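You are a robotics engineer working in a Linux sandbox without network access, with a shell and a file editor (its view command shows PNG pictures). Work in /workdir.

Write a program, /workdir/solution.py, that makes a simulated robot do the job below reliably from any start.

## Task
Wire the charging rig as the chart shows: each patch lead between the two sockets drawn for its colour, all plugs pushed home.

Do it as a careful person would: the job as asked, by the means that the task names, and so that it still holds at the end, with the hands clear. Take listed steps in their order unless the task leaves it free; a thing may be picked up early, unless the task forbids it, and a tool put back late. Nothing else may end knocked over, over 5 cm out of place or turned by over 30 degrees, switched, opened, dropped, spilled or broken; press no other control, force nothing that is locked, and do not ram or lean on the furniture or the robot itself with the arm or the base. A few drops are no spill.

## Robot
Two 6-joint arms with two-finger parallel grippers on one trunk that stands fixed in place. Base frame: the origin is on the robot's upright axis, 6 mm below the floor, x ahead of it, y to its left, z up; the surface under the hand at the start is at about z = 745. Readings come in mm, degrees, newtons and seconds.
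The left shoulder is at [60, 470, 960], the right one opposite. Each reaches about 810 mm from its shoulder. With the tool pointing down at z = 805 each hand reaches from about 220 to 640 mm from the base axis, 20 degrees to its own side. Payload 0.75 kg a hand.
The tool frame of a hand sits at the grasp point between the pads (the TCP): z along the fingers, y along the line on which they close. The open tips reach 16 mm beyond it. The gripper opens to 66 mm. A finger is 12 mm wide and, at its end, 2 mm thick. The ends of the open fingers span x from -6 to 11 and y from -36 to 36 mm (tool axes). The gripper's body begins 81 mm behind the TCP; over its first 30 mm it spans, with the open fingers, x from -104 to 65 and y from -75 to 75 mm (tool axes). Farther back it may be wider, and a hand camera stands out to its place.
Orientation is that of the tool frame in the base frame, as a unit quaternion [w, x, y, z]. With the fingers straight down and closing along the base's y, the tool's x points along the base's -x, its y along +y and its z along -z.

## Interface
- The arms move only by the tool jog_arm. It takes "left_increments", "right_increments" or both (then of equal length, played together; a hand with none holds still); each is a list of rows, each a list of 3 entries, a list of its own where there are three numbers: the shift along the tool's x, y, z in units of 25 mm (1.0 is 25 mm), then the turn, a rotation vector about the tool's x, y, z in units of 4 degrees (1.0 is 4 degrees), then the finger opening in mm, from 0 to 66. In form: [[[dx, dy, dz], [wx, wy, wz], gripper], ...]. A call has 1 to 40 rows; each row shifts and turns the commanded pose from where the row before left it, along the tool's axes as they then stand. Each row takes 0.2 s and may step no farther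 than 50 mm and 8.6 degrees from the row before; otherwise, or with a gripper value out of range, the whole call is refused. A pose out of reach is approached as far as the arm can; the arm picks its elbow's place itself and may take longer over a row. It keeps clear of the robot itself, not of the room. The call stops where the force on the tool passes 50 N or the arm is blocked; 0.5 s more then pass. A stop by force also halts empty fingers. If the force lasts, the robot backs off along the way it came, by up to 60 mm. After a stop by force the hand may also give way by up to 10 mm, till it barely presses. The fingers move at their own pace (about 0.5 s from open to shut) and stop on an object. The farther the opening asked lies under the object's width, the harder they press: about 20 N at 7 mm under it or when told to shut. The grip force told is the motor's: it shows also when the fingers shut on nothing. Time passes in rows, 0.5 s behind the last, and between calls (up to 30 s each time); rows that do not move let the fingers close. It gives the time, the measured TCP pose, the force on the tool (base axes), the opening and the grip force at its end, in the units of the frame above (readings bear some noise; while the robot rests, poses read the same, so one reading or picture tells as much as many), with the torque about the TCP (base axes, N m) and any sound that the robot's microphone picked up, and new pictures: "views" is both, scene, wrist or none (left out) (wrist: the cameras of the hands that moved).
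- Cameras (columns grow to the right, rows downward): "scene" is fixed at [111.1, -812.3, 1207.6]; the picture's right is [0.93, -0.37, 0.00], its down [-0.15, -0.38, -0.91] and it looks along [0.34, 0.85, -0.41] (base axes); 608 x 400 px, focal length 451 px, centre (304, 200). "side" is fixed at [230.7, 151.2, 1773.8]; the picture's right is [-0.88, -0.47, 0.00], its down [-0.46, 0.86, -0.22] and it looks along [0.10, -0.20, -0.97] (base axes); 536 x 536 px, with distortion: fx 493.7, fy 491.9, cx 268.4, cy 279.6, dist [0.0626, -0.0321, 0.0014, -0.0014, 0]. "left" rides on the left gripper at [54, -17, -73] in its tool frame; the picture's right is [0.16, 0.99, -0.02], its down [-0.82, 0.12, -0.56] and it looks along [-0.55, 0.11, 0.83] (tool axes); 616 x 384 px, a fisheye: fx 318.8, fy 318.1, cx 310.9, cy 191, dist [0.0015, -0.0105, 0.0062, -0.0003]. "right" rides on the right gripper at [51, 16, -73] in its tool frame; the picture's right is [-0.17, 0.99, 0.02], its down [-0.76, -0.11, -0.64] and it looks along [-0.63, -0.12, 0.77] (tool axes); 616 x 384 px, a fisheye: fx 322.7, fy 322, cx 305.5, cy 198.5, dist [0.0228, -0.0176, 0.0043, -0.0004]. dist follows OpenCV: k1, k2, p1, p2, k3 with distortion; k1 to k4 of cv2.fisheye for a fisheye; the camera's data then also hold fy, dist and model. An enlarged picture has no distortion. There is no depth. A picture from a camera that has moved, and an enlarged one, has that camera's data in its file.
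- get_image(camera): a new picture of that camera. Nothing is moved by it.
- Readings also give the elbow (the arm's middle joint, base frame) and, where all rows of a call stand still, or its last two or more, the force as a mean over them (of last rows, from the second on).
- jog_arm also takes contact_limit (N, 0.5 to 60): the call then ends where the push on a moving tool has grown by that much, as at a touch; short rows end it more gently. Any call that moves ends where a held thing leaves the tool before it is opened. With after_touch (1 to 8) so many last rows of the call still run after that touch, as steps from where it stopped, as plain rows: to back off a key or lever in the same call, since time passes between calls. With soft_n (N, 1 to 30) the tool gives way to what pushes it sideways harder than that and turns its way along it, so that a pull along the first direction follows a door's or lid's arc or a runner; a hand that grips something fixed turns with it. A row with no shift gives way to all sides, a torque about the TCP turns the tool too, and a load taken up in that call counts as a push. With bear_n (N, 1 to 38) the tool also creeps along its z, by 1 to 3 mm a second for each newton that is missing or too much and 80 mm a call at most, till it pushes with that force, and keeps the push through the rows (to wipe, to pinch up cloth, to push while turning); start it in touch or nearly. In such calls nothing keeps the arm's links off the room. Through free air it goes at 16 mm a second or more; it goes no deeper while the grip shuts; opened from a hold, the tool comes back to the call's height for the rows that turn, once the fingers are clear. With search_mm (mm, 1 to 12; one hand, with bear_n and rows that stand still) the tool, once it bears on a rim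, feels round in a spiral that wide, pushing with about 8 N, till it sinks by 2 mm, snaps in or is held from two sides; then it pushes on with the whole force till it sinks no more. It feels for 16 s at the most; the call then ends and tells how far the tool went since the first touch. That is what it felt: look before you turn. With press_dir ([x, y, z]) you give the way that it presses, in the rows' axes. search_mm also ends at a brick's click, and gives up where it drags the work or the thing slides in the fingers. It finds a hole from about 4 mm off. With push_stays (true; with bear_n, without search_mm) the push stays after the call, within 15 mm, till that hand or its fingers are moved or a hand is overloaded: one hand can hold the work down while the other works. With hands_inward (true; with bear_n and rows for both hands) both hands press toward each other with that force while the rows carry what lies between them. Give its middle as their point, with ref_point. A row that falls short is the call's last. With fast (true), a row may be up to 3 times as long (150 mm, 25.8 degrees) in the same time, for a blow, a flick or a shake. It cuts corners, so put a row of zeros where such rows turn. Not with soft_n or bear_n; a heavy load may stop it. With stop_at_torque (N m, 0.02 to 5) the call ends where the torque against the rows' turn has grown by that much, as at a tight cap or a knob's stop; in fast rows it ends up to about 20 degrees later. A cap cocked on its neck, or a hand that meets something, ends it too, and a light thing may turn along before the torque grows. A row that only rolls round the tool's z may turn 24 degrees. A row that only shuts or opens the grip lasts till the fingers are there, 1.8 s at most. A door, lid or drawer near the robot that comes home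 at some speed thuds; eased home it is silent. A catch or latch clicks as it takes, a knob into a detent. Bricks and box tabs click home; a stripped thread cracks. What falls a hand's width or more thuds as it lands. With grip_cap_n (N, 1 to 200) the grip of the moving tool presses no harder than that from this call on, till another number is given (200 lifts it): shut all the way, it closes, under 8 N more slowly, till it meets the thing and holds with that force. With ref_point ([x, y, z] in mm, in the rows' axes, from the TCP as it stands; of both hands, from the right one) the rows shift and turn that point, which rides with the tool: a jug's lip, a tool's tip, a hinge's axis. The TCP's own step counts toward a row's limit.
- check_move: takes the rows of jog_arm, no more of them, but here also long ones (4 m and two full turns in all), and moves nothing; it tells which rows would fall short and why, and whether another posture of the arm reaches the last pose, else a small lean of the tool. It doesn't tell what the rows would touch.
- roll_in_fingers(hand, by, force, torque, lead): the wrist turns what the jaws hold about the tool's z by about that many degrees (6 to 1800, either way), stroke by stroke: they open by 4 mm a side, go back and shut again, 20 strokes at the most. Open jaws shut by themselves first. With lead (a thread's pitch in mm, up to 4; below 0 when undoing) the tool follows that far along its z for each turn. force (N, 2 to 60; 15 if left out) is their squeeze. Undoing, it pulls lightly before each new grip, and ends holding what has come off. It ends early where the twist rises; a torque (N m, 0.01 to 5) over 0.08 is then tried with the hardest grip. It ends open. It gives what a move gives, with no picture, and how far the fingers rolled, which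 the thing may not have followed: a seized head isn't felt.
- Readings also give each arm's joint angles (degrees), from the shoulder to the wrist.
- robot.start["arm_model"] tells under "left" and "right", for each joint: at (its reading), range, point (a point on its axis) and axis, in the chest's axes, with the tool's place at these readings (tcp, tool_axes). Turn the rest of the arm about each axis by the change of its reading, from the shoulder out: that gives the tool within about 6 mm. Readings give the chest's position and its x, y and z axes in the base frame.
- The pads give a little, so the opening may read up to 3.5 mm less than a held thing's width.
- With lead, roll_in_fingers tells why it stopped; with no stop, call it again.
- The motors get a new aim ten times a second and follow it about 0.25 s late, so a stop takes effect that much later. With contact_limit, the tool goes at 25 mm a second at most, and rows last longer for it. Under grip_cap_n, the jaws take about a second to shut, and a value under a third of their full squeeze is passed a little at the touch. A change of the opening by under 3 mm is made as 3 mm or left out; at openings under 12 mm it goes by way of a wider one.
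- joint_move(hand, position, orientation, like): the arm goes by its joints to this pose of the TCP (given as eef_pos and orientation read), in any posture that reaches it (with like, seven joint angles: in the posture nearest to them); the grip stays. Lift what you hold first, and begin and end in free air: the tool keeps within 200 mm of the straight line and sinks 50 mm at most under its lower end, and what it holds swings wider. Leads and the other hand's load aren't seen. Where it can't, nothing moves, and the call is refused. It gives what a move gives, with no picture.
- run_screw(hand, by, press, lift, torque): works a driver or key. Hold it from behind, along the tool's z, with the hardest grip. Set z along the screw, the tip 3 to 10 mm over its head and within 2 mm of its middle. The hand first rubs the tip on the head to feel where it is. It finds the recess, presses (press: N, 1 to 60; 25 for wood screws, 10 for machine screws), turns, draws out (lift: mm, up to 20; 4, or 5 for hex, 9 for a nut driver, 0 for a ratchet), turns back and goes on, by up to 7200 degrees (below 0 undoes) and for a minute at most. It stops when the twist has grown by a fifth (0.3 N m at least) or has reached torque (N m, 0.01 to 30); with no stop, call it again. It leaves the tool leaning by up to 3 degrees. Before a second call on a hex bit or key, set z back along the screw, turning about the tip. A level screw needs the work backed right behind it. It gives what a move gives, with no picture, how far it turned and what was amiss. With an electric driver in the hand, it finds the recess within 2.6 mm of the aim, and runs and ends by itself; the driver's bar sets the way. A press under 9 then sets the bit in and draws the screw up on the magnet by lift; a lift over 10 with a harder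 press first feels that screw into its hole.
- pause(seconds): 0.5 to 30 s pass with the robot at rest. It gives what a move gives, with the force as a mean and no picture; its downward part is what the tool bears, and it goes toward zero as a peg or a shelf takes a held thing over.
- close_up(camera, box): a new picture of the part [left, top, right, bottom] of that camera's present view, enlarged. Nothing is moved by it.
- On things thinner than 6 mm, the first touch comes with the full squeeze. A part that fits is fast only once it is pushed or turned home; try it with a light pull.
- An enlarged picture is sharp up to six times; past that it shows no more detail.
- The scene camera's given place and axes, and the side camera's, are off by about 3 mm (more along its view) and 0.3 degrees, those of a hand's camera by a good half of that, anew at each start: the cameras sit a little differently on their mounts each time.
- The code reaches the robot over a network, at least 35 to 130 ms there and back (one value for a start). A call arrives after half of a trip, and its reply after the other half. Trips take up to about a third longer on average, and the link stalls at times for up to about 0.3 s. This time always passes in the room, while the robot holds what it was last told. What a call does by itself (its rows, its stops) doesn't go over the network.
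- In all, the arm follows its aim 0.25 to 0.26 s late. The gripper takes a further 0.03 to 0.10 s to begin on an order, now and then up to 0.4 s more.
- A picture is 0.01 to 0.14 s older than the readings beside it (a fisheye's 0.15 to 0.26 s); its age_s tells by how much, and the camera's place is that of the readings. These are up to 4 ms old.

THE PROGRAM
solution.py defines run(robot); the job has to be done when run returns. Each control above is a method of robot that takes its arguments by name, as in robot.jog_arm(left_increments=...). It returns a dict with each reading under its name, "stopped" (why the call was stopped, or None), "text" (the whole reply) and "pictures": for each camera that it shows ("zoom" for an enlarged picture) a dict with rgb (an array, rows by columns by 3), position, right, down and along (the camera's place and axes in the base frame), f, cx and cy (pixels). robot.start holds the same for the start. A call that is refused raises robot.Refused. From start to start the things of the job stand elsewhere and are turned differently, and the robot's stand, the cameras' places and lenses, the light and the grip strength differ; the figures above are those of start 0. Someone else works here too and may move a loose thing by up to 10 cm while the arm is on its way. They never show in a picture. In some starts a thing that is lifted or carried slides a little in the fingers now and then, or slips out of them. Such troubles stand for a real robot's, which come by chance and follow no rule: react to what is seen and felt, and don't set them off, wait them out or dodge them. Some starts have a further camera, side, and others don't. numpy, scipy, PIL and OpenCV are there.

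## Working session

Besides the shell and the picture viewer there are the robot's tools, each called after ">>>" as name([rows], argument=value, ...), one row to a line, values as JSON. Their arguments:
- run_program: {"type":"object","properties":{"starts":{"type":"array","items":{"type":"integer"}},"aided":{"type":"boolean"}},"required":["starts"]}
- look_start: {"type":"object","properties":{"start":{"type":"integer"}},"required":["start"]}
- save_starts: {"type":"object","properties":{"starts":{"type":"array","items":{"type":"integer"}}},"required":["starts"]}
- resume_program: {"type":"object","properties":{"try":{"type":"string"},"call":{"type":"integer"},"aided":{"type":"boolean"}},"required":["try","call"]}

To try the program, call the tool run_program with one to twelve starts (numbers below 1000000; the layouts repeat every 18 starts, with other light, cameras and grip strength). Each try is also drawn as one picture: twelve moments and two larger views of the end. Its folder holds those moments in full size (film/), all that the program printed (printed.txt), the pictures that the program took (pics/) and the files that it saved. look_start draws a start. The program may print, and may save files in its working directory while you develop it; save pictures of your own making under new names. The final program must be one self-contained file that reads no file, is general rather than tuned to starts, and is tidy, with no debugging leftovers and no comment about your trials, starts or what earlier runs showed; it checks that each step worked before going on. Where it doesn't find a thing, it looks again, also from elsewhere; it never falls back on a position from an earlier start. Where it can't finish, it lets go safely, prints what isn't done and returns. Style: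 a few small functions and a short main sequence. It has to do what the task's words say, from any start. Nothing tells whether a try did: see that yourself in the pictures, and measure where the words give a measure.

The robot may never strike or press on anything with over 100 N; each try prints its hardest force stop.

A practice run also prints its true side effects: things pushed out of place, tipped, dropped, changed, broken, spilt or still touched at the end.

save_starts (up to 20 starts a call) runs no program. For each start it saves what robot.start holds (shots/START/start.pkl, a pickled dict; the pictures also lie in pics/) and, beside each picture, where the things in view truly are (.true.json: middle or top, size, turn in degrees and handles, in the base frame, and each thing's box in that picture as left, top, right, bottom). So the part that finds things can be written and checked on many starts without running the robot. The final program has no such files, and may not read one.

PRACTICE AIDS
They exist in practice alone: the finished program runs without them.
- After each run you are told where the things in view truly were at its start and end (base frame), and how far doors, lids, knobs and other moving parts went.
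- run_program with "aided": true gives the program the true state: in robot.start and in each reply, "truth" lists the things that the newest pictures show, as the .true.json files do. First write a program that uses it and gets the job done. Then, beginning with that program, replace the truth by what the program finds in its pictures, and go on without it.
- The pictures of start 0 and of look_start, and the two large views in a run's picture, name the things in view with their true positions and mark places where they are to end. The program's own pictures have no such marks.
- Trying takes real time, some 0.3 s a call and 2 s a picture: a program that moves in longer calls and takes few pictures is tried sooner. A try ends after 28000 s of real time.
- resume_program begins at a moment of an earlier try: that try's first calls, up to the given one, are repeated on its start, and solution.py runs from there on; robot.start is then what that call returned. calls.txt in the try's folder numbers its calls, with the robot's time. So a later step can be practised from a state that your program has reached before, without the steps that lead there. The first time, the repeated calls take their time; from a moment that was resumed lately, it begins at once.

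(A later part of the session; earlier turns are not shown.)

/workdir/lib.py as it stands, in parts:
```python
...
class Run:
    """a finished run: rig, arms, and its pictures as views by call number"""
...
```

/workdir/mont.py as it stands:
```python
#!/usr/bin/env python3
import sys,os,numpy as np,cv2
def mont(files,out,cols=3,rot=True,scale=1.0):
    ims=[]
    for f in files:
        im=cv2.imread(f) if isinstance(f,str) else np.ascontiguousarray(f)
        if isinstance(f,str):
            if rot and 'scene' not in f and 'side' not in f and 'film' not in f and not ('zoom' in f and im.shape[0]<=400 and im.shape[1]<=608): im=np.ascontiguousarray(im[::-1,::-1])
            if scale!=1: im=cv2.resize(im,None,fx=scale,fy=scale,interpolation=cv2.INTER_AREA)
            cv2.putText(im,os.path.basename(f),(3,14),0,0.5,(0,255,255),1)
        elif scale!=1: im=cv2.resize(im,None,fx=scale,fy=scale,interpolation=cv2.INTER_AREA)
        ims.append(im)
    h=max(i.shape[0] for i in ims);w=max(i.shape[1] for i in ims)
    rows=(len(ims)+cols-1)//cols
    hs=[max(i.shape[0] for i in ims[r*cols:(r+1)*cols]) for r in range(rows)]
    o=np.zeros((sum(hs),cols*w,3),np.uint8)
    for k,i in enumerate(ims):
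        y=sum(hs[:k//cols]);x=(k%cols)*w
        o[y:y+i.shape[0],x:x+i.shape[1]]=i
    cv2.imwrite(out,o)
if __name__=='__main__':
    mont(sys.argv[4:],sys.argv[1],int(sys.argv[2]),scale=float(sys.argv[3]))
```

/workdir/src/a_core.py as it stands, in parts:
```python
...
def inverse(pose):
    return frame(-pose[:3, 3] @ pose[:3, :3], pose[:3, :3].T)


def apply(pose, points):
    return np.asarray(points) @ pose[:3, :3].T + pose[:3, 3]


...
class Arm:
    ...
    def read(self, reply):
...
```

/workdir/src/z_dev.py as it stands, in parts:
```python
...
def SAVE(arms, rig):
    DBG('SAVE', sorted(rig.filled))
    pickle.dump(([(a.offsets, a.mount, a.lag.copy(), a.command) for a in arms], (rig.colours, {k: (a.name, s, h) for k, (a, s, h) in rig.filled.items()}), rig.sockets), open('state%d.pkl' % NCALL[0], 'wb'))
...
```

```bash
cd /workdir && cat src/d_plug.py src/e_fit.py src/z_dev.py; cat seg.sh; cat t22.py t23.py t24.py
```

```text
# ---------------------------------------------------------------- seeing leads and plugs

# Each lead's colour against the mat: the logarithms of red and of blue over green.
TINTS = {"red": (1.15, -0.17), "yellow": (0.2, -0.8), "purple": (0.6, 0.7), "blue": (-0.45, 0.5), "green": (-0.65, -0.4)}
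MAT = range(-255, 50), range(-394, 480)


class Leads:
    """Maps of a level patch, one for each colour: how much each millimetre looks like that lead; 1 and more is sure."""

    def __init__(self, rig, views, pose, xs, ys):
        self.views, self.corner = views, pose @ shift(xs[0], ys[0])
        points = apply(pose, grid(xs, ys, [0]))
        picture = mosaic(views, points, (0, 0, 1), balanced=True)
        self.seen = picture.any(-1) & ~rig.contains(points, 3)
        picture[~self.seen] = 1
        ratio = np.log(0.94 * picture ** 2 + 0.06)
        tint = ratio[..., ::2] - ratio[..., 1:2] - np.float32([0.1, 0])
        tints = np.float32(list(TINTS.values()))
        nearest = (tint @ unit(tints).T).argmax(-1)
        self.maps = {colour: ((tint @ own / (own @ own) - 0.35) / 0.3).clip(0, 2) * (nearest == k)
                     for k, (colour, own) in enumerate(zip(TINTS, tints))}
        dark = ((tint[..., 0] - ratio.max(-1) - 0.1) / 0.3).clip(0, 3)
        self.maps["black"] = dark * (3 - 6 * np.linalg.norm(tint, axis=-1)).clip(0, 1)

    def share(self, pose, xs, ys, colours=INKS):
        """The share of some places, given in a pose's frame, that leads of these colours take up."""
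        places = apply(inverse(self.corner) @ pose, grid(xs, ys, [0])).T[:2]
        return np.max([ndimage.map_coordinates(self.maps[colour], places, order=1) for colour in colours], 0).clip(0, 1).mean()

    def plugs(self, colour):
        """Scores and poses of a lead's plugs, the clearest first: thick parts with a cord behind them."""
        thick = cv2.morphologyEx(self.maps[colour], cv2.MORPH_OPEN, cv2.getStructuringElement(cv2.MORPH_ELLIPSE, (9, 9)))
        thick, thin = thick.clip(0, 1), (self.maps[colour] - thick - 0.2).clip(0, 1)
        middles = np.argwhere((cv2.erode(thick, np.ones((5, 5))) > 0.4) & (cv2.blur(thick, (41, 41)) < 0.7))
        middles, yaws = middles[::len(middles) // 2500 + 1], np.arange(0, 360, 5)

        def mean(values, xs, ys, part=np.eye(4)):
            part = (apply(part, grid(xs, ys, [0])).reshape(-1, 3) @ (1, 1j, 0) + 14) * np.exp(1j * np.radians(yaws))[:, None]
            rows, columns = (middles[:, k, None, None] + 60 + way.round().astype(int) for k, way in enumerate((part.real, part.imag)))
            return np.pad(values, 60)[rows, columns].mean(-1)

        behind, ahead = (np.max([mean(thin, range(4, 27, 3), [0], shift(x) @ turn("z", way + bend)) for bend in range(-36, 37, 9)], 0)
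                         for x, way in ((-35, 180), (7, 0)))
        scores = (0.7 * mean(thick, range(-28, 0, 3), (-4.5, 0, 4.5)) - 0.7 * mean(thick, range(-35, 8, 6), (-11, 11))
                  - 0.2 * mean(thick, (-42, 7), (-5, 0, 5)) + 0.4 * behind - 0.15 * ahead)
        found = []
        while scores.size and scores.max() > 0.4:
            k, yaw = np.unravel_index(scores.argmax(), scores.shape)
            found.append((scores.max(), self.corner @ shift(*middles[k]) @ turn("z", yaws[yaw]) @ shift(14)))
            offset = (middles - middles[k]) @ (1, 1j) / np.exp(1j * np.radians(yaws[yaw]))
            scores[(np.abs(offset.real) < 32) & (np.abs(offset.imag) < 13)] = 0
        return found


def scan(arms, rig, count):
    """The leads on the whole mat, seen from other places each time."""
    views = []
    for stop, y in enumerate((-130, 0, 130), count):
        x, tilt = ((-240, 0), (-205, 16))[stop % 2]
        goals = {arm: rig.mat @ shift(x, y + (0, 30, -30)[count % 3] + 200 * arm.side, 200) for arm in arms}
        move_together({arm: [shift(y=arm.side * max(-arm.side * goal[1, 3], 0)) @ goal @ hand_down(tilt)] for arm, goal in goals.items()})
        views += [look(arm) for arm in arms]
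    return Leads(rig, views, rig.mat, *MAT)


def leads_in_space(rig, views):
    """For each colour, the points at which no view shows bare mat, while most show that lead, the last among them."""
    bare, unseen, sights = len(INKS), len(INKS) + 1, []
    places = grid(*MAT, [0])[::2, ::2]
    for view in views[::-1]:
        leads, eye = Leads(rig, [view], rig.mat, *MAT), apply(inverse(rig.mat), view.pose[:3, 3])
        shadow = 0.3 if eye[2] > 225 else 0.9
        leads.maps["black"] = cv2.morphologyEx(leads.maps["black"], cv2.MORPH_OPEN, np.ones((3, 3))) - shadow
        labels = np.argmax([leads.maps[colour] for colour in INKS] + [0.25 * leads.seen], 0)
        labels[~leads.seen | (np.linalg.norm(grid(*MAT, [0]) - eye, axis=-1) > 490)] = unseen
        sights.append((labels, eye - places[0, 0]))
    found = []
    for height in range(-16, 61, 4):
        shown = np.array([ndimage.affine_transform(labels, np.eye(2) * 2 * eye[2] / (eye[2] - height), eye[:2] * height / (height - eye[2]),
                                                   places.shape[:2], order=0, cval=unseen) for labels, eye in sights])
        label = np.choose((shown != unseen).argmax(0), shown)
        solid = (label < bare) & (shown != bare).all(0) & (2 * (shown == label).sum(0) > np.maximum((shown != unseen).sum(0), 2))
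        found.append(np.c_[apply(rig.mat @ shift(z=height), places[solid]), label[solid]])
    found = np.vstack(found)
    return {colour: found[found[:, 3] == k, :3] for k, colour in enumerate(INKS)}


def height_on_sight(view, place, points):
    """How far the points that hide a place from a view lie before it."""
    sight = unit(view.pose[:3, 3] - place)
    on_sight = points[np.linalg.norm(np.cross(points - place, sight), axis=1) < 3]
    return max(np.median(np.r_[(on_sight - place) @ sight, 0]), 0)


def cord_behind(plug, points):
    """Level poses along the cord that leaves a plug, followed through its lead's points."""
    place, way, spots = apply(plug, (-39, 0, 0)), -plug[:3, 0], []
    for step in range(40):
        near = points[np.linalg.norm((points - place - 6 * way) * (1, 1, 0.5), axis=1) < 7]
        if len(near) > 8:
            way = unit(near.mean(0) - place + 2 * way)
            along = (((near - near.mean(0)) @ (1, 1j, 0)) ** 2).sum()
            spots.append(frame(near.mean(0)) @ turn("z", np.angle(along, deg=True) / 2))
        elif step > len(spots) + 5:
            break
        place = place + 6 * way
    return spots


# Sections through a plug's square body: x and half its width.
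BODY = np.array([(-30, 4), (-26, 6), (0, 6)])


def middle(plug):
    return apply(plug, (-15, 0, 0))


def apart(first, second):
    return np.linalg.norm(middle(first) - middle(second))


def upright(plug):
    """The plug without its roll, as the closing fingers will turn it."""
    return plug @ turn("x", -np.degrees(np.arctan2(plug[2, 1], plug[2, 2])))


def plug_edges(eye):
    """Short strokes along those edges of a plug that show from a place in the plug's frame."""
    corners = np.array([[(x, half * y, half * z) for y, z in ((1, 1), (1, -1), (-1, -1), (-1, 1))] for x, half in BODY])
    edges = [(ring[k], ring[k - 1]) for ring in corners for k in range(4)] + list(zip(*corners[:2])) + list(zip(*corners[1:]))
    for side in unit(np.cross((1, 0, 0), eye)) * [[-1], [1]]:
        edges += [(2 * side, 2 * side + (14, 0, 0)), (3.2 * side - (30, 0, 0), 2.2 * side - (38, 0, 0))]
    dots = [np.linspace(a, b, 2 + int(np.linalg.norm((a - b) * (0.5, 1, 1)))) for a, b in edges]
    strokes = np.vstack([np.stack([row[:-1], row[1:]], 1) for row in dots])
    sight = strokes.mean(1) + np.geomspace(0.5, 50, 20)[:, None, None] * unit(eye - strokes.mean(1))
    hidden = np.abs(sight[..., 1:]).max(-1) < np.interp(sight[..., 0], *BODY.T, left=0, right=0) - 0.05
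    return strokes[~hidden.any(0)]


def edge_field(view, blur):
    """The edges in a picture as complex numbers: their softened contrast, and twice their direction."""
    image = cv2.GaussianBlur(np.log(view.rgb + np.float32(12)), None, blur)
    down, right = np.gradient(image * blur, axis=(0, 1))
    squares = (down - 1j * right) ** 2
    near_finger = np.sign(view.in_tool[1:2, 3])
    return squares.sum(2) / (np.abs(squares).sum(2) + 2e-4) ** 0.8 * view.clear(-1.5, near_finger)


def search_near(views, guess, spread, size):
    """The pose near the guess at which a plug's edges match the pictures best, and how well they do."""
    random, steps, reach = np.random.default_rng(0), np.zeros((1, 6)), spread
    for blur, count in ((1, 4000), (0.7, 2000), (0.5, 1500), (0.35, 1000), (0.25, 600), (0.2, 600), (0.2, 600)):
        steps = np.vstack([steps, random.choice(steps, count) + reach * random.normal(size=(count, 6))])
        turns = Rotation.from_rotvec(steps[:, 3:], degrees=True).as_matrix()
        poses = np.tile(np.eye(4), (len(steps), 1, 1))
        poses[:, :3, :3], poses[:, :3, 3] = turns, steps[:, :3]
        poses = guess @ shift(-15) @ poses @ shift(15)
        scores = 0
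        for view in views:
            eye = apply(inverse(poses[0]), view.pose[:3, 3])
            field = edge_field(view, blur * view.focal[0] / np.linalg.norm(eye))
            strokes = plug_edges(eye).reshape(-1, 3) * size
            ends = view.project(strokes @ poses[:, :3, :3].swapaxes(1, 2) + poses[:, None, :3, 3])
            column, row = np.moveaxis((ends[:, ::2] + ends[:, 1::2]) / 2, -1, 0)
            along = (ends[:, ::2] - ends[:, 1::2]) @ (1, -1j)
            scores = scores + (ndimage.map_coordinates(field, (row, column), order=1) * (along / np.abs(along)) ** 2).real.mean(1) / len(views)
        best = np.argsort(0.002 * ((steps / spread) ** 2).sum(1) - scores)[:count // 50]
        steps, reach = steps[best], np.minimum(reach, blur * np.array([1, 1, 1, 6, 4, 4])) * 0.8
    return poses[best[0]], scores[best[0]]


def fit_plug(views, guesses, spread, size):
    """The best outcome of a narrow and a wide search round each guess."""
    return max((search_near(views, guess, scale * np.array(spread), size) for guess in guesses for scale in (0.6, 1.0)),
               key=lambda fit: fit[1])


def fit_loose_plug(views, guess, spread, size, rises, pitches):
    """Fit a plug near the guess, or else as its cord may hold it: tilted, and raised toward the first camera."""
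    plug, match = fit_plug(views, [guess], spread, size)
    if match > 0.43 - 0.06 * len(views):
        return plug, match
    sight = unit(views[0].pose[:3, 3] - middle(guess))
    guesses = [frame(rise * sight) @ guess @ shift(-15) @ turn("YX", pitch, roll) @ shift(15)
               for rise in rises for pitch in pitches for roll in (0, 30, -30)]
    other, other_match = fit_plug(views, guesses, (3, 3, 3, 8, 6, 6), size)
    return (other, other_match) if other_match > match + 0.07 else (plug, match)


# ---- development only
import pickle, time
np.set_printoptions(precision=2, suppress=True, linewidth=220)
LOGTXT = []
def DBG(*a):
    s = ' '.join('%.2f' % x if isinstance(x, (float, np.floating)) else str(x) for x in a)
    LOGTXT.append('[%d] ' % NCALL[0] + s)
    if ECHO: print(LOGTXT[-1])
NCALL = [0]
ECHO = False
class Recorder:
    def __init__(s, robot):
        s.robot = robot; s.start = robot.start; s.Refused = robot.Refused; s.log = [('start', {}, s.strip(robot.start))]
    def strip(s, r):
        r = dict(r); r['pictures'] = {k: {a: b for a, b in p.items() if a != 'rgb'} for k, p in r.get('pictures', {}).items()}
        return r
    def __getattr__(s, name):
        def call(**kw):
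            r = getattr(s.robot, name)(**kw); s.log.append((name, kw, s.strip(r))); NCALL[0] += 1; s.last = r
            if r.get('stopped') or 'out of reach' in r['text']: DBG('STOP', r.get('stopped'), r['text'][:300].split('\n')[0])
            return r
        return call
if 'run' in globals():
    _run = run
    def run(robot):
        rec = Recorder(robot); t0 = time.process_time()
        try: _run(rec)
        except Exception:
            import traceback; DBG(traceback.format_exc()); print('CRASH', traceback.format_exc()[-120:])
        finally:
            DBG('cpu', time.process_time() - t0)
            pickle.dump(rec.log, open('log.pkl', 'wb')); open('dbg.txt', 'w').write('\n'.join(LOGTXT) + '\n')
def restore(robot, folder):
    cal, points, sockets = pickle.load(open('/workdir/runs/%s/state.pkl' % folder, 'rb'))
    if 'arm_model' not in robot.start: robot.start['arm_model'] = pickle.load(open('/workdir/runs/%s/log.pkl' % folder, 'rb'))[0][2]['arm_model']
    first = pickle.load(open('/workdir/runs/%s/log.pkl' % globals().get('BASE', folder), 'rb'))[0][2]
    rb = type('R', (), {})(); rb.start = first
    for p in first['pictures'].values(): p['rgb'] = np.zeros((384, 616, 3), np.uint8)
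    arms = [Arm(rb, 'left'), Arm(rb, 'right')]
    for a in arms: a.robot = robot; a.read(robot.start)
    for a, c in zip(arms, cal): a.offsets, a.mount, a.lag, a.command = c
    return arms, points, sockets
def scene_zoom(robot, X, rad, cam='scene'):
    p = pickle.load(open('/workdir/runs/%s/log.pkl' % BASE, 'rb'))[0][2]['pictures'][cam]
    l = np.array([p['right'], p['down'], p['along']]) @ (X - p['position']); u = l[:2] / l[2] * p['f'] + [p['cx'], p['cy']]; w = rad * p['f'] / l[2]
    robot.close_up(camera=cam, box=np.clip([u[0] - w, u[1] - w, u[0] + w, u[1] + w], 0, [608, 400] * 2 if cam == 'scene' else 536).astype(int).tolist())
def err(a, b):
    e = step_between(np.eye(4), inverse(a) @ b); e[3:] = np.degrees(e[3:]); return e.round(1)
def SAVE(arms, rig):
    DBG('SAVE', sorted(rig.filled))
    pickle.dump(([(a.offsets, a.mount, a.lag.copy(), a.command) for a in arms], (rig.colours, {k: (a.name, s, h) for k, (a, s, h) in rig.filled.items()}), rig.sockets), open('state%d.pkl' % NCALL[0], 'wb'))
KEPT = []
def KEEP(kind, *a):
    if kind != 'map':
        KEPT.append((kind, NCALL[0], len(a[0])) + a[1:]); pickle.dump(KEPT, open('fits.pkl', 'wb'))
def resume(robot, folder, call):
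    import glob
    d = '/workdir/runs/' + folder; log = pickle.load(open(d + '/log.pkl', 'rb'))
    n = max(k for k in (int(f.split('state')[-1][:-4]) for f in glob.glob(d + '/state[0-9]*.pkl')) if k <= call)
    cal, (colours, vacant), sockets = pickle.load(open(d + '/state%d.pkl' % n, 'rb'))
    rb = type('R', (), {})(); rb.start = log[0][2]
    for p in rb.start['pictures'].values(): p['rgb'] = np.zeros((384, 616, 3), np.uint8)
    arms = [Arm(rb, 'left'), Arm(rb, 'right')]
    for a, c in zip(arms, cal):
        a.offsets, a.mount, a.lag, a.command = c
        for name, kw, r in log[n + 1:call + 1]:
            for s, w, g in kw.get(a.name + '_increments', []):
                a.command = a.command @ nudged(np.eye(4), np.r_[np.array(s) * 25, np.radians(w) * 4]); a.opening = g
            if a.name + '_increments' in kw:
                a.read(r)
                if r['stopped'] or 'out of reach' in r['text']: a.command = a.forward(a.joints)[0]
        a.robot = robot; a.read(robot.start)
    rig = Rig(sockets, colours); rig.filled = {k: (arms[n == 'right'], s, h) for k, (n, s, h) in vacant.items()}
    try: fits = [f for f in pickle.load(open(d + '/fits.pkl', 'rb')) if f[0] == 'hand' and f[1] <= call]
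    except Exception: fits = []
    held = None
    if fits:
        k = fits[-1][1]; a = arms[log[k][1]['camera'] == 'right']; keep = a.joints
        a.read([r for _, kw, r in log[:k] if a.name + '_increments' in kw][-1]); held = inverse(fits[-1][3]) @ a.pose; a.read(robot.start)
    return arms, rig, held
_wire = wire
def wire(*a):
    try: return _wire(*a)
    except Trouble: raise
    except Exception:
        import traceback; DBG(traceback.format_exc()); raise Trouble('crash')
#!/bin/bash
# seg.sh RUN from to
awk -v a=$2 -v b=$3 '{n=substr($1,2,length($1)-2)+0} n>=a&&n<=b' /workdir/runs/$1/dbg.txt | grep -v " spot \| SAVE " | tr -s ' ' | cut -c1-130
"""t22.py RUN side from to: the scan view of each round that looks best at a place y"""
from lib import *
R=Run(sys.argv[1]); y=float(sys.argv[2]); lo,hi=int(sys.argv[3]),int(sys.argv[4]); ims=[]
for k in R.scans:
    if lo<=k<=hi:
        area=apply(R.rig.mat,grid(np.arange(60,-230,-.8),np.arange(y+150,y-150,-.8),[0]))
        v=max(R.scan(k),key=lambda v:v.sample(area[60:260,90:-90],v.clear())[0].mean()-abs(apply(inverse(R.rig.mat),v.pose[:3,3])[1]-y)/2000)
        im=(np.sqrt(v.sample(area,v.rgb)[0]/255.)*255).astype(np.uint8); cv2.putText(im,str(k-9),(5,350),0,.6,(255,0,0),2); ims.append(im)
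show(ims,5)
from lib import *
R=Run(sys.argv[1])
for k in range(int(sys.argv[2]),min(int(sys.argv[3])+1,len(R.log))):
    n,kw,r=R.log[k]
    for arm in R.arms:
        if arm.name+'_increments' in kw and arm.name[0]==sys.argv[4]:
            arm.read(r); p=inverse(R.rig.mat)@arm.pose
            print(k,len(kw[arm.name+'_increments']),'tip',apply(p,(5,0,16)).round(0),'yaw %d'%heading(p@turn('z',180)),'F',arm.force.round(0),'gap',arm.gap,arm.heard,'STOP' if r['stopped'] else '')
"""t24.py RUN pattern: the look-down picture of each round whose log matches"""
from lib import *
import re
ims=[]
for d in sorted(glob.glob('runs/%s*/dbg.txt'%sys.argv[1])):
    R=None
    for r in re.split(r'(?=\[\d+\] SAVE)',open(d).read()):
        m=re.search(r'\[(\d+)\] fit1',r)
        if m and re.search(sys.argv[2],r):
            R=R or Run(d.split('/')[1]); k=int(m.group(1)); v=R.view(k)
            im=cv2.resize((np.sqrt(v.rgb/255.)*255).astype(np.uint8)[::-1,::-1],(300,300),interpolation=cv2.INTER_AREA); tag=d.split('/')[1].split('start')[1]+':'+r[1:r.index(']')]
            cv2.putText(im,tag,(5,20),0,.6,(255,255,0),2); ims.append(im)
            if len(sys.argv)>3: print(tag,re.sub(' +',' ',' '.join(re.findall(r'\] ((?:%s).*)'%sys.argv[3],r))))
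show(ims,6)
```

```bash
cd /workdir && cat lib.py; ./seg.sh 029_start204 560 1040
```

```text
import glob as _g
for _f in sorted(_g.glob('/workdir/src/[a-y]_*.py')): exec(compile(open(_f).read(),_f,'exec'))
main=globals().pop('run',None)
exec(compile(open('/workdir/src/z_dev.py').read(),'z_dev','exec'))
ECHO=True
import sys,os,glob,json
from mont import mont
class Fake:
    class Refused(Exception): pass
    def __init__(s,start): s.start=start
def load(folder):
    """log of a run with the pictures put back (lazily)"""
    log=pickle.load(open(folder+'/log.pkl','rb'))
    files={c:sorted(glob.glob(f'{folder}/pics/*_{c}.png'),key=lambda f:int(os.path.basename(f).split('_')[0])) for c in('left','right','zoom','scene','side')}
    class P(dict):
        def __missing__(s,k):
            if k!='rgb': raise KeyError(k)
            return np.ascontiguousarray(cv2.imread(s['file'])[...,::-1])
    for n,kw,r in log:
        for c in r['pictures']: r['pictures'][c]=P(r['pictures'][c],file=files[c].pop(0) if files[c] else None)
    return log
class Replay(Fake):
    def __init__(s,folder): s.log=load(folder); s.start=s.log[0][2]; s.k=0; NCALL[0]=0
    def __getattr__(s,name):
        def call(**kw):
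            s.k+=1; NCALL[0]=s.k
            if s.k>=len(s.log) or s.log[s.k][0]!=name: raise StopIteration(f'replay ends at {s.k} {name}')
            s.last=s.log[s.k][2]; return s.last
        return call
def show(ims,cols=3,out='tmp/m.png',scale=1):
    o=[]
    for im in ims:
        im=np.asarray(im)
        if im.dtype!=np.uint8: im=(im.astype(float)*(255 if np.nanmax(im)<=1.5 else 1)).clip(0,255).astype(np.uint8)
        o.append(np.dstack([im]*3) if im.ndim==2 else im[...,::-1])
    mont(o,out,cols,scale=scale)
def swept(s):
    rb=Replay(f'runs/008_start{s}');arms=[Arm(rb,'left'),Arm(rb,'right')]
    cal,P=pickle.load(open(f'tmp/cal{s}.pkl','rb'));V=sweep(arms)
    for a,c in zip(arms,cal): a.offsets,a.mount=c
    for v in V: v.place()
    return arms,V,P
def views_of(folder, cal_from=None, kinds=('zoom',)):
    """(call, View) for every hand picture of a run"""
    log=load(folder); st=log[0][2]
    cal=pickle.load(open((cal_from or folder)+'/state.pkl','rb'))[0]
    rb=Fake(st); arms={n:Arm(rb,n) for n in('left','right')}
    for a,c in zip(arms.values(),cal): a.offsets,a.mount=c[:2]
    out=[]
    for k,(n,kw,r) in enumerate(log):
        if 'left_eef_pos' in r:
            for a in arms.values(): a.read(r)
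        if kw.get('camera') in arms:
            for c,p in r['pictures'].items():
                if (c if c=='zoom' else 'full') in kinds: out.append((k,View(arms[kw['camera']],p)))
    return out
def overlay(v,pose,size=1,col=(0,255,0),im=None):
    im=(np.sqrt(v.rgb/255.)*255).astype(np.uint8) if im is None else im
    for a,b in v.project(apply(pose,plug_edges(apply(inverse(pose),v.pose[:3,3]))*size)):
        cv2.line(im,tuple(((a*.75+b*.25)*16).astype(int)),tuple(((a*.25+b*.75)*16).astype(int)),col,1,cv2.LINE_AA,4)
    return im
class Run:
    """a finished run: rig, arms, and its pictures as views by call number"""
    def __init__(s,name):
        s.dir=d='/workdir/runs/'+name; s.log=load(d)
        s.saves=sorted(int(f.split('state')[-1][:-4]) for f in glob.glob(d+'/state[0-9]*.pkl'))
        cal,(colours,vac),sockets=pickle.load(open(d+'/state%d.pkl'%s.saves[0],'rb'))
        rb=Fake(s.log[0][2]); s.arms=[Arm(rb,'left'),Arm(rb,'right')]
        for a,c in zip(s.arms,cal): a.offsets,a.mount=c[:2]
        s.rig=Rig(sockets,colours)
        s.fits=pickle.load(open(d+'/fits.pkl','rb')) if os.path.exists(d+'/fits.pkl') else []
        s.pics=[k for k,(n,kw,r) in enumerate(s.log) if kw.get('camera') in('left','right')]
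        s.scans=[k for k in range(s.saves[0]+8,len(s.log)) if [s.log[j][0][0] for j in range(k-7,k+1)]==list('ggjggjgg')]
    def vacant(s,k): return pickle.load(open(s.dir+'/state%d.pkl'%max(n for n in s.saves if n<=k),'rb'))[1][1]
    def view(s,k):
        n,kw,r=s.log[k]; a=s.arms[kw['camera']=='right']
        a.read([r for _,w,r in s.log[:k] if a.name+'_increments' in w][-1])
        return View(a,list(r['pictures'].values())[0])
    def scan(s,k): return [s.view(j) for j in(k-7,k-6,k-4,k-3,k-1,k)]
    def fitviews(s,f): return [s.view(k) for k in s.pics if k<=f[1] and k>f[1]-8 and s.log[k][0]=='close_up'][-f[2]:]
def mat_leads(R,k): return Leads(R.rig,R.scan(k),R.rig.mat,range(-255,50),range(-394,480))
def draw_map(R,k,mark=True):
    V=R.scan(k); area=apply(R.rig.mat,grid(range(-265,25),range(-480,480),[0])); im=(mosaic(V,area,(0,0,1),True)*150).clip(0,255).astype(np.uint8); L=mat_leads(R,k)
    im=np.ascontiguousarray(im[::-1,::-1]); o=apply(inverse(R.rig.mat),area[-1,-1])
    for c in L.maps if mark else []:
        for sc,p in L.plugs(c)[:4]:
            a,b=[tuple((o-apply(inverse(R.rig.mat)@p,(x,0,0)))[1::-1].astype(int)) for x in(-14,20)]
            cv2.arrowedLine(im,a,b,(255,255,255),1,cv2.LINE_AA,0,.2); cv2.putText(im,'%s%d'%(c[0] if c!='black' else 'k',sc*100),(a[0]+6,a[1]+25),0,.38,(255,255,255),1,cv2.LINE_AA)
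    cv2.putText(im,R.dir.split('start')[-1]+': '+str(k),(5,285),0,.5,(255,0,0),1)
    return im
[563] down [-0.58 0.89 -0.39] [-4.8 3.1 2.9] 0 [0. 0. 0.]
[564] gap 10.80 1.00
[564] approach 0.00 0.00
[567] hand [ 1.7 0.5 -1.5 -0.5 0.1 -0.3] 0.38 10.80
[571] aimed [-19.4 0.2 -0. -0.2 0.2 0.8] [-1.5 0.5 -1.6]
[572] probe [-10.8 -0.5 -1.3 0. 0.2 0. ] [-15. 10.5 5.3]
[573] push 14 [-5.8 0.7 -0.2 -0.1 -1. -0.6] [-8.5 -5.4 -5.8] 10.80 
[574] push 18 [-2. 0.9 0. 0. -0.6 -0.1] [-17.3 -2.9 -4. ] 10.80 
[575] push 22 [ 0.6 1. -0.2 -0.3 -0.3 -0. ] [-22.7 -2.1 0.1] 10.80 snap
[576] push 25 [ 0.9 0.7 -0.6 -0.2 -0. -0. ] [-32.2 3.8 1.8] 10.80 
[581] home [-0.6 0.3 0.1 1.5 -0. -1. ] 0.58
[590] costs 1:1.18 2:1.75
[596] fit1 [-71.9 307.4 0.6 -0.1 -1.2 50.4] 0.35 [-2. -1.3 0.6 -0.6 -1. -4.6] False 3.67
[596] JOB yellow 1 left True [-71.9 307.4 0.6 0.5 -1. 50.4] 26.00
[598] fit2 [-72.1 307.4 0.7 -0.1 -0.3 50.7] 0.37
[603] down [-0.47 -0.91 1.02] [-3.9 3.9 4.8] 0 [-13.93 11.4 0. ]
[604] gap 10.80 1.00
[604] approach 18.00 0.00
[607] hand [ 0.8 0.4 -0.7 -0.1 0.8 0. ] 0.40 10.80
[610] aimed [-20.8 -0.4 0.4 -0. 0.2 -0.5] [-4.6 3.4 2.2]
[611] probe [-10.7 -0.1 -1.1 0.2 0.5 -0. ] [-12.8 4.3 3.9]
[612] push 14 [-6.1 0.5 -1.1 0. -0.3 -0.5] [-10.3 -1.4 -3.4] 10.80 
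[613] push 18 [-3.3 0.6 -0.9 -0. -0.2 -0.1] [-16.7 0.1 -1.3] 10.80 
[614] push 22 [ 0.5 0.7 -0.6 0. -0.3 0.1] [-18. -1.1 -1.2] 10.80 snap
[615] push 25 [ 0.9 0.5 -0.8 0.2 0.1 0.3] [-33. 3. 4.4] 10.80 
[620] home [-0.4 0.2 0.1 1.2 0.6 -0. ] 0.47
[629] costs 2:0.78
[635] fit1 [-109.5 160.1 7.2 29.8 13.6 67.1] 0.40 [ 1.8 2.9 7.2 30.6 -4.3 3.8] False 0
[635] JOB red 2 left True [-109.5 160.1 7.2 3. -4.5 67.4] 18.00
[637] fit2 [-109.2 160.2 5.6 30.1 14. 67. ] 0.40
[642] down [-0.18 -0.73 -0.14] [ 2.8 -5.6 5.9] 0 [0. 0. 0.]
[643] gap 15.10 1.00
[644] TROUBLE the fingers did not close on the plug alone
[656] costs 2:1.16
[662] fit1 [-102.2 162.4 5.9 33.7 14.2 63.4] 0.41 [-3.1 1.8 5.9 34.2 -5.9 0.4] False 3.61
[662] JOB red 2 left True [-102.2 162.4 5.9 3.1 -5.1 63.7] 22.00
[664] fit2 [-102. 162.5 4.8 33. 16.1 61.8] 0.40
[670] down [-0.37 -0.56 0.22] [ 1.5 -1.4 3.6] 5 [0. 0. 0.]
[671] gap 15.40 1.00
[672] TROUBLE the fingers did not close on the plug alone
[684] costs 2:1.56
[690] fit1 [-100.9 164.5 4.8 32.3 15.9 63.2] 0.39 [-1.5 2.1 4.8 33.9 -3.7 0.2] False 0.01
[690] JOB red 2 left False [-100.9 164.5 4.8 2. -3.2 64.1] 99
[690] NOTE pinch left [-38.7 0.3 7.6 -0.1 3.6 -4.4] True
[698] down [-2.97 -0.62 1.83] [ 1.8 -3.6 15.9] 10 [0. 0. 0.]
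[699] gap 3.80 1.00
[699] approach 0.00 0.00
[700] rest at [-70. 190.3 0. 0. 0. 0. ] 1 39.08
[714] costs 2:1.06
[720] fit1 [-85.9 144.3 19.6 38.2 -15.4 5.3] 0.39 [ -6.6 -1.5 19.6 38.2 -15.4 5.3] False 16.58
[720] JOB red 2 left False [-85.9 144.3 19.6 -0. -16. -0. ] 15.00
[722] fit2 [-86.9 144.2 21.1 38. -20.6 6.6] 0.41
[727] down [-0.23 -0.82 0.15] [-5.1 4.3 3.3] 0 [0. 0. 0.]
[728] gap 15.10 1.00
[729] TROUBLE the fingers did not close on the plug alone
[741] costs 2:2.16
[747] fit1 [-83.8 144.4 12.9 36.9 -15.3 4.4] 0.32 [ -4.1 -0.9 12.9 36.1 -16.9 -0.4] False 4.19
[747] JOB red 2 left False [-83.8 144.4 12.9 -0.1 -15.6 -0.7] 99
[747] NOTE pinch left [-37.9 0.5 7.7 0.1 15.6 0.8] False
[755] down [ 0.41 -2.62 4.53] [ 0.3 -2.8 15.7] 10 [0. 0. 0.]
[755] TROUBLE something is in the fingers' way
[767] costs 2:1.65
[773] fit1 [-83.8 145. 17.9 34.7 -14.3 6. ] 0.35 [ -5.1 -2.6 17.9 33.3 -17.2 -3.7] False 15.90
[773] JOB red 2 left False [-83.8 145. 17.9 0.2 -15.2 1.4] 99
[773] NOTE pinch left [-38.7 0.1 2.9 -0.3 15.2 -2.5] False
[781] down [-0.58 -1.55 3.85] [ 3.5 -3.5 19.1] 10 [0. 0. 0.]
[781] TROUBLE something is in the fingers' way
[793] costs 2:2.17
[799] fit1 [-83.2 145.8 10.4 37.2 -13.5 6.8] 0.34 [ -5.3 -1.2 10.4 35.9 -16.6 -2.8] False 4.35
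[799] JOB red 2 left False [-83.2 145.8 10.4 0.3 -14.7 2.2] 15.00
[801] fit2 [-84. 145.3 18.7 31.9 -20.2 7.7] 0.37
[806] down [-0.3 -1.32 -0.1 ] [-4.5 5.9 3.2] 0 [0. 0. 0.]
[807] gap 15.10 1.00
[808] TROUBLE the fingers did not close on the plug alone
[820] costs 2:2.42
[826] fit1 [-82.9 145.1 15.2 32.3 -11.6 5.6] 0.36 [ -5.4 -0.5 15.2 31.8 -13. 0.8] False 10.25
[826] JOB red 2 left False [-82.9 145.1 15.2 0.2 -12.6 2.1] 15.00
[828] fit2 [-84.4 144.8 20.2 30.7 -21.2 7.6] 0.38
[834] down [-0.24 -1.35 -0.38] [-4.6 4.9 3.7] 0 [0. 0. 0.]
[835] gap 15.10 1.00
[836] TROUBLE the fingers did not close on the plug alone
[848] costs 2:2.89
[854] fit1 [-80.4 143.8 0.2 2.5 -0. 2.7] 0.27 [-2.4 -2.2 0.2 2.5 -0. 2.7] False 4.40
[854] JOB red 2 left False [-80.4 143.8 0.2 0. -0.1 2.7] 15.00
[856] fit2 [-84.7 144.6 20.1 33. -21.1 7.8] 0.39
[861] down [-1.08 -0.61 -0.25] [-4.4 4.6 3.2] 0 [0. 0. 0.]
[862] gap 15.10 1.00
[863] TROUBLE the fingers did not close on the plug alone
[875] costs 2:3.27
[881] fit1 [-83.7 144.6 18.9 30.4 -14.5 6.1] 0.36 [ -6. -2.3 18.9 29. -17.1 -3.6] False 16.07
[881] JOB red 2 left False [-83.7 144.6 18.9 0.3 -15.4 2.1] 15.00
[883] fit2 [-83.9 144.6 19.6 32.4 -19.6 7.4] 0.37
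[888] down [-1.16 -0.25 -0.87] [-4.4 4.6 2.9] 0 [0. 0. 0.]
[889] gap 15.10 1.00
[890] TROUBLE the fingers did not close on the plug alone
[902] costs 2:4.29
[908] fit1 [-82.3 145.5 11. 32.6 -10.4 6. ] 0.33 [ -5.3 -0.5 11. 32.6 -10.4 6. ] False 4.03
[908] JOB red 2 left False [-82.3 145.5 11. 0.3 -11.6 2.8] 99
[908] NOTE pinch left [-37.8 1.1 6.7 0.7 11.5 6.8] False
[916] down [-1.66 -1.78 4.85] [-1.1 0.3 14.1] 10 [0. 0. 0.]
[916] TROUBLE something is in the fingers' way
[928] costs 2:3.85
[934] fit1 [-83.4 146. 15.9 32.1 -12.4 8.6] 0.36 [ -6.7 -2.4 15.9 30.2 -16.5 -6. ] False 12.32
[934] JOB red 2 left False [-83.4 146. 15.9 0.6 -14.1 4.8] 99
[934] NOTE pinch left [-38.2 0.3 3.5 -0.3 14.1 -2.3] False
[942] down [-1.06 -2.69 4.31] [-9.9 7.5 14.5] 10 [0. 0. 0.]
[942] TROUBLE something is in the fingers' way
[954] costs 2:4.89
[960] fit1 [-83.1 146.3 13.4 33.4 -10.3 8. ] 0.34 [ -6.3 -2.6 13.4 32.3 -13.2 -1.7] False 3.96
[960] JOB red 2 left False [-83.1 146.3 13.4 0.5 -12. 4.6] 99
[960] NOTE pinch left [-38. 0.4 4.7 -0.5 12. -4.5] False
[968] down [-0.75 -2.7 4.19] [-9.5 8.1 12.8] 10 [0. 0. 0.]
[968] TROUBLE something is in the fingers' way
[980] costs 2:4.94
[986] fit1 [-83.8 146.1 16.4 32. -11.3 8.1] 0.36 [ -6.3 -2.7 16.4 30.2 -15.3 -6.4] False 8.12
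[986] JOB red 2 left False [-83.8 146.1 16.4 0.5 -12.9 4.7] 99
[986] NOTE pinch left [ -51.5 2.4 8. 3. -23. -176.2] True
[995] down [-2.52 -0.58 1.93] [ 4.2 -2.9 9.4] 10 [ 6.05 -7.96 0. ]
[996] gap 2.40 1.00
[996] approach 10.00 22.71
[997] rest at [-70. 190.3 0. 0. 0. -30. ] 1 76.77
[998] STOP None t: 1819.0
[998] TROUBLE a move was cut short
[999] STOP None t: 1821.0
[1003] STOP None t: 1827.2
[1003] TROUBLE a move was cut short
[1004] STOP None t: 1828.1
[1004] TROUBLE a move was cut short
[1005] STOP None t: 1828.9
[1005] TROUBLE a move was cut short
[1006] STOP None t: 1829.7
[1006] TROUBLE a move was cut short
[1007] STOP None t: 1830.5
[1007] TROUBLE a move was cut short
[1008] STOP None t: 1831.3
[1008] TROUBLE a move was cut short
[1009] STOP None t: 1832.1
[1009] TROUBLE a move was cut short
[1010] STOP None t: 1833.0
[1010] TROUBLE a move was cut short
[1011] STOP None t: 1833.9
[1011] TROUBLE a move was cut short
[1012] STOP None t: 1834.7
[1012] TROUBLE a move was cut short
[1013] STOP None t: 1835.5
[1013] TROUBLE a move was cut short
[1015] STOP None t: 1837.9
[1016] STOP None t: 1839.3
[1017] cpu 407.01
```

```bash
cd /workdir && python t22.py 029_start204 200 500 1010 && echo ok
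```

```text
ok
```

View /workdir/tmp/m.png

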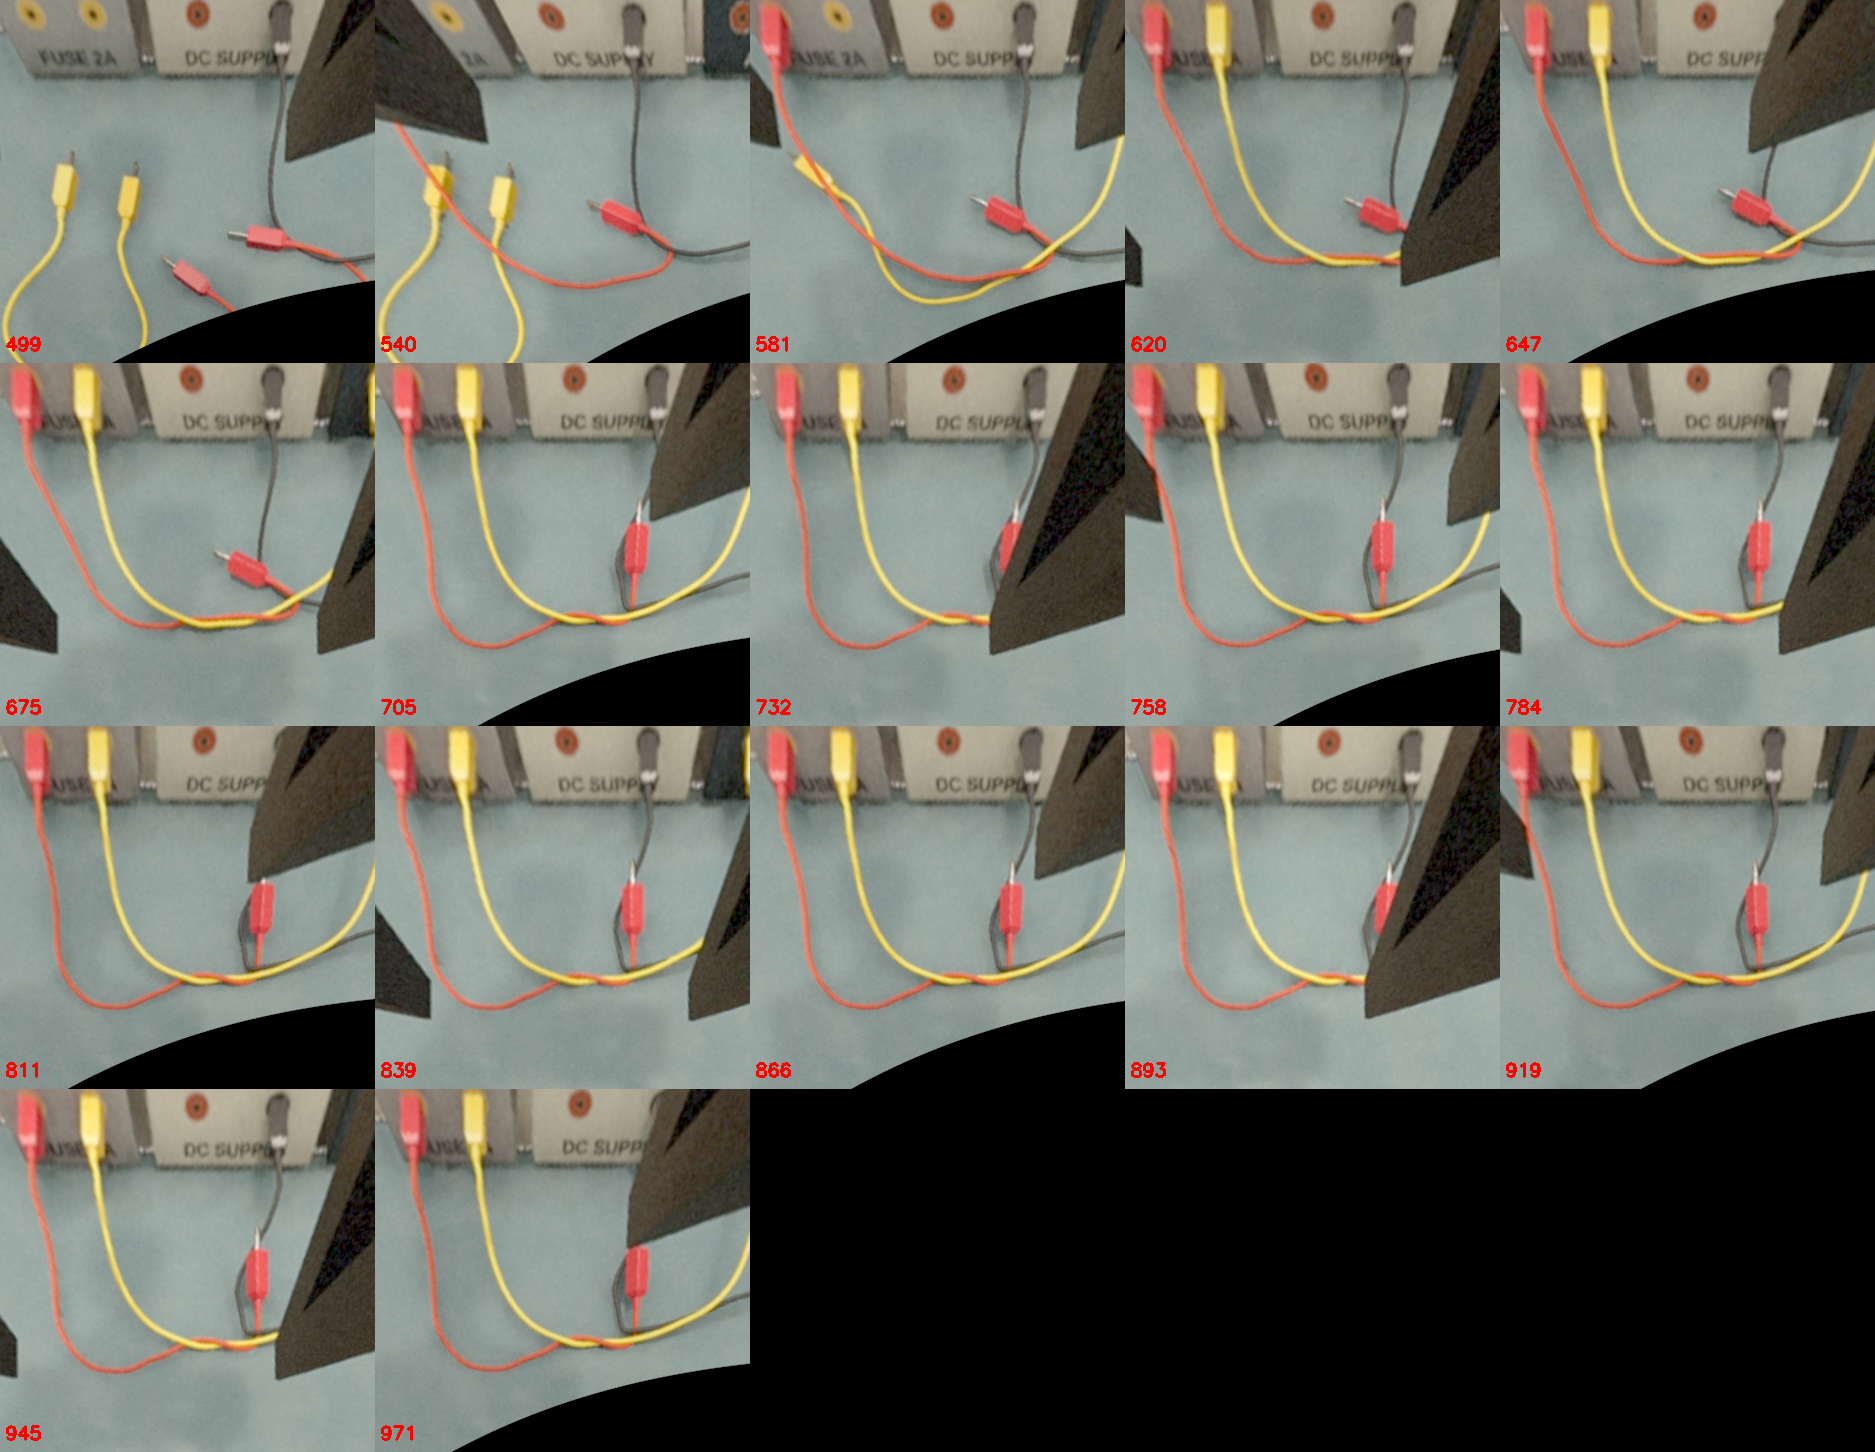

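```bash
cd /workdir && cat > t40.py <<'E'
from lib import *
R=Run(sys.argv[1])
print(np.degrees(R.arms[0].limits).round().tolist())
for k in range(int(sys.argv[2]),min(int(sys.argv[3])+1,len(R.log))):
    n,kw,r=R.log[k]
    for arm in R.arms:
        if arm.name+'_increments' in kw and arm.name[0]==sys.argv[4]:
            arm.read(r); p=inverse(R.rig.mat)@arm.pose
            print(k,len(kw[arm.name+'_increments']),'tip',apply(p,(5,0,16)).round(0),np.degrees(arm.joints).round(), [l for l in r['text'].split('\n') if 'reach' in l or 'stop' in l])
E
python t40.py 029_start204 986 1008 l | cut -c1-420
```

```text
[[-175.0, 175.0], [-104.0, 70.0], [2.0, 178.0], [-175.0, 175.0], [-105.0, 126.0], [-175.0, 175.0]]
987 34 tip [-127.  140.   70.] [  44.   29.   97.    1.   32. -130.] []
988 10 tip [-122.  132.   18.] [  44.   37.   95.    1.   26. -130.] []
989 3 tip [-121.  133.   10.] [  44.   38.   95.    1.   26. -129.] []
990 4 tip [-125.  141.    5.] [  43.   37.   97.    1.   24. -130.] []
991 3 tip [-124.  142.    5.] [  43.   37.   97.    1.   24. -130.] []
992 3 tip [-123.  141.    3.] [  43.   38.   97.    1.   23. -130.] []
993 4 tip [-124.  141.    2.] [  43.   38.   98.    0.   22. -129.] []
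994 3 tip [-124.  142.    1.] [  43.   38.   97.    1.   22. -129.] []
995 3 tip [-124.  142.    1.] [  43.   38.   98.   -0.   22. -129.] []
996 4 tip [-125.  144.   -0.] [  43.   38.   98.   -0.   22. -129.] []
997 10 tip [-139.  137.   67.] [  45.   29.   98.   -2.   31. -126.] []
998 18 tip [-120.  168.   76.] [  36.   27.  100.   20.   33. -174.] ['left hand out of reach, approached as far as the arm can: row 9 (row 9: joint 6 at its end (1 is at the shoulder); short by 9.0 mm and 3.0 degrees)']
999 13 tip [-117.  172.   36.] [  36.   32.  100.   21.   28. -176.] ['left hand out of reach, approached as far as the arm can: row 7 (row 7: joint 6 at its end (1 is at the shoulder); short by 9.0 mm and 1.0 degrees)']
1000 3 tip [-116.  173.   35.] [  36.   32.  100.   20.   28. -175.] []
1001 4 tip [-114.  183.   32.] [  35.   32.  101.   19.   28. -175.] []
1002 8 tip [-118.  205.   88.] [  34.   24.  101.   13.   38. -170.] []
1003 30 tip [-125.  206.   82.] [  36.   25.   99.    7.   43. -175.] ['left hand out of reach, approached as far as the arm can: row 3 (row 3: joint 6 at its end (1 is at the shoulder); short by 2.0 mm and 4.0 degrees)']
1004 28 tip [-126.  202.   83.] [  36.   25.   98.    7.   43. -176.] ['left hand out of reach, approached as far as the arm can: row 1 (row 1: joint 6 at its end (1 is at the shoulder); short by 13.0 mm and 5.0 degrees)']
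1005 28 tip [-126.  200.   86.] [  37.   25.   98.    4.   44. -176.] ['left hand out of reach, approached as far as the arm can: row 1 (row 1: joint 6 at its end (1 is at the shoulder); short by 9.0 mm and 4.0 degrees)']
1006 27 tip [-127.  197.   87.] [  38.   25.   97.    4.   44. -176.] ['left hand out of reach, approached as far as the arm can: row 1 (row 1: joint 6 at its end (1 is at the shoulder); short by 14.0 mm and 5.0 degrees)']
1007 27 tip [-128.  195.   88.] [  38.   25.   97.    2.   44. -175.] ['left hand out of reach, approached as far as the arm can: row 1 (row 1: joint 6 at its end (1 is at the shoulder); short by 2.0 mm and 5.0 degrees)']
1008 27 tip [-128.  194.   89.] [  39.   25.   97.    2.   45. -175.] ['left hand out of reach, approached as far as the arm can: row 1 (row 1: joint 6 at its end (1 is at the shoulder); short by 15.0 mm and 5.0 degrees)']
```

```bash
cd /workdir && cat > t41.py <<'E'
import glob,re,numpy as np,sys
rows=[]
for d in sorted(glob.glob('runs/02[3-9]*/dbg.txt')+glob.glob('runs/03*/dbg.txt')):
    for r in re.split(r'(?=\[\d+\] SAVE)',open(d).read()):
        m=re.search(r'\[(\d+)\] fit2 \[(.*?)\] (\S+)',r); g=re.search(r'gap (\S+) (\S+)',r)
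        if m and g:
            f=np.array(m.group(2).split(),float)
            from scipy.spatial.transform import Rotation as Ro
            M=Ro.from_rotvec(f[3:],degrees=True).as_matrix(); roll=np.degrees(np.arctan2(M[2,1],M[2,2]))
            e=float(g.group(1))-(12*float(g.group(2))-.9)
            if abs(roll)>15 or abs(e)>.8: print(d.split('/')[1],m.group(1),'z %.0f roll %.0f match %s gap %s'%(f[2],roll,m.group(3),g.group(1)),'BAD' if not -1.3<e<.8 else '')
E
python t41.py
```

```text
023_start0 350 z -1 roll -0 match 0.46 gap 12.50 BAD
023_start0 489 z 1 roll 0 match 0.36 gap 13.20 BAD
023_start1 419 z 1 roll -1 match 0.47 gap 12.00 BAD
023_start4 400 z 2 roll 4 match 0.20 gap 0.00 BAD
024_start3 328 z 1 roll -1 match 0.44 gap 9.40 BAD
025_start27 640 z 2 roll 1 match 0.41 gap 6.40 BAD
025_start27 668 z 2 roll 0 match 0.41 gap 4.40 BAD
025_start30 374 z 0 roll -1 match 0.46 gap 4.30 BAD
025_start30 785 z 5 roll 4 match 0.27 gap 3.50 BAD
025_start32 449 z 8 roll -8 match 0.35 gap 4.40 BAD
025_start32 477 z 5 roll -11 match 0.34 gap 10.10 BAD
025_start32 618 z 2 roll 13 match 0.29 gap 3.30 BAD
025_start34 768 z -2 roll -7 match 0.28 gap 0.00 BAD
029_start200 625 z 2 roll 17 match 0.42 gap 13.30 BAD
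029_start200 691 z 5 roll 24 match 0.41 gap 14.30 BAD
029_start204 637 z 6 roll 31 match 0.40 gap 15.10 BAD
029_start204 664 z 5 roll 35 match 0.40 gap 15.40 BAD
029_start204 722 z 21 roll 39 match 0.41 gap 15.10 BAD
029_start204 801 z 19 roll 32 match 0.37 gap 15.10 BAD
029_start204 828 z 20 roll 31 match 0.38 gap 15.10 BAD
029_start204 856 z 20 roll 33 match 0.39 gap 15.10 BAD
029_start204 883 z 20 roll 32 match 0.37 gap 15.10 BAD
029_start210 844 z 2 roll 22 match 0.40 gap 10.10 
```

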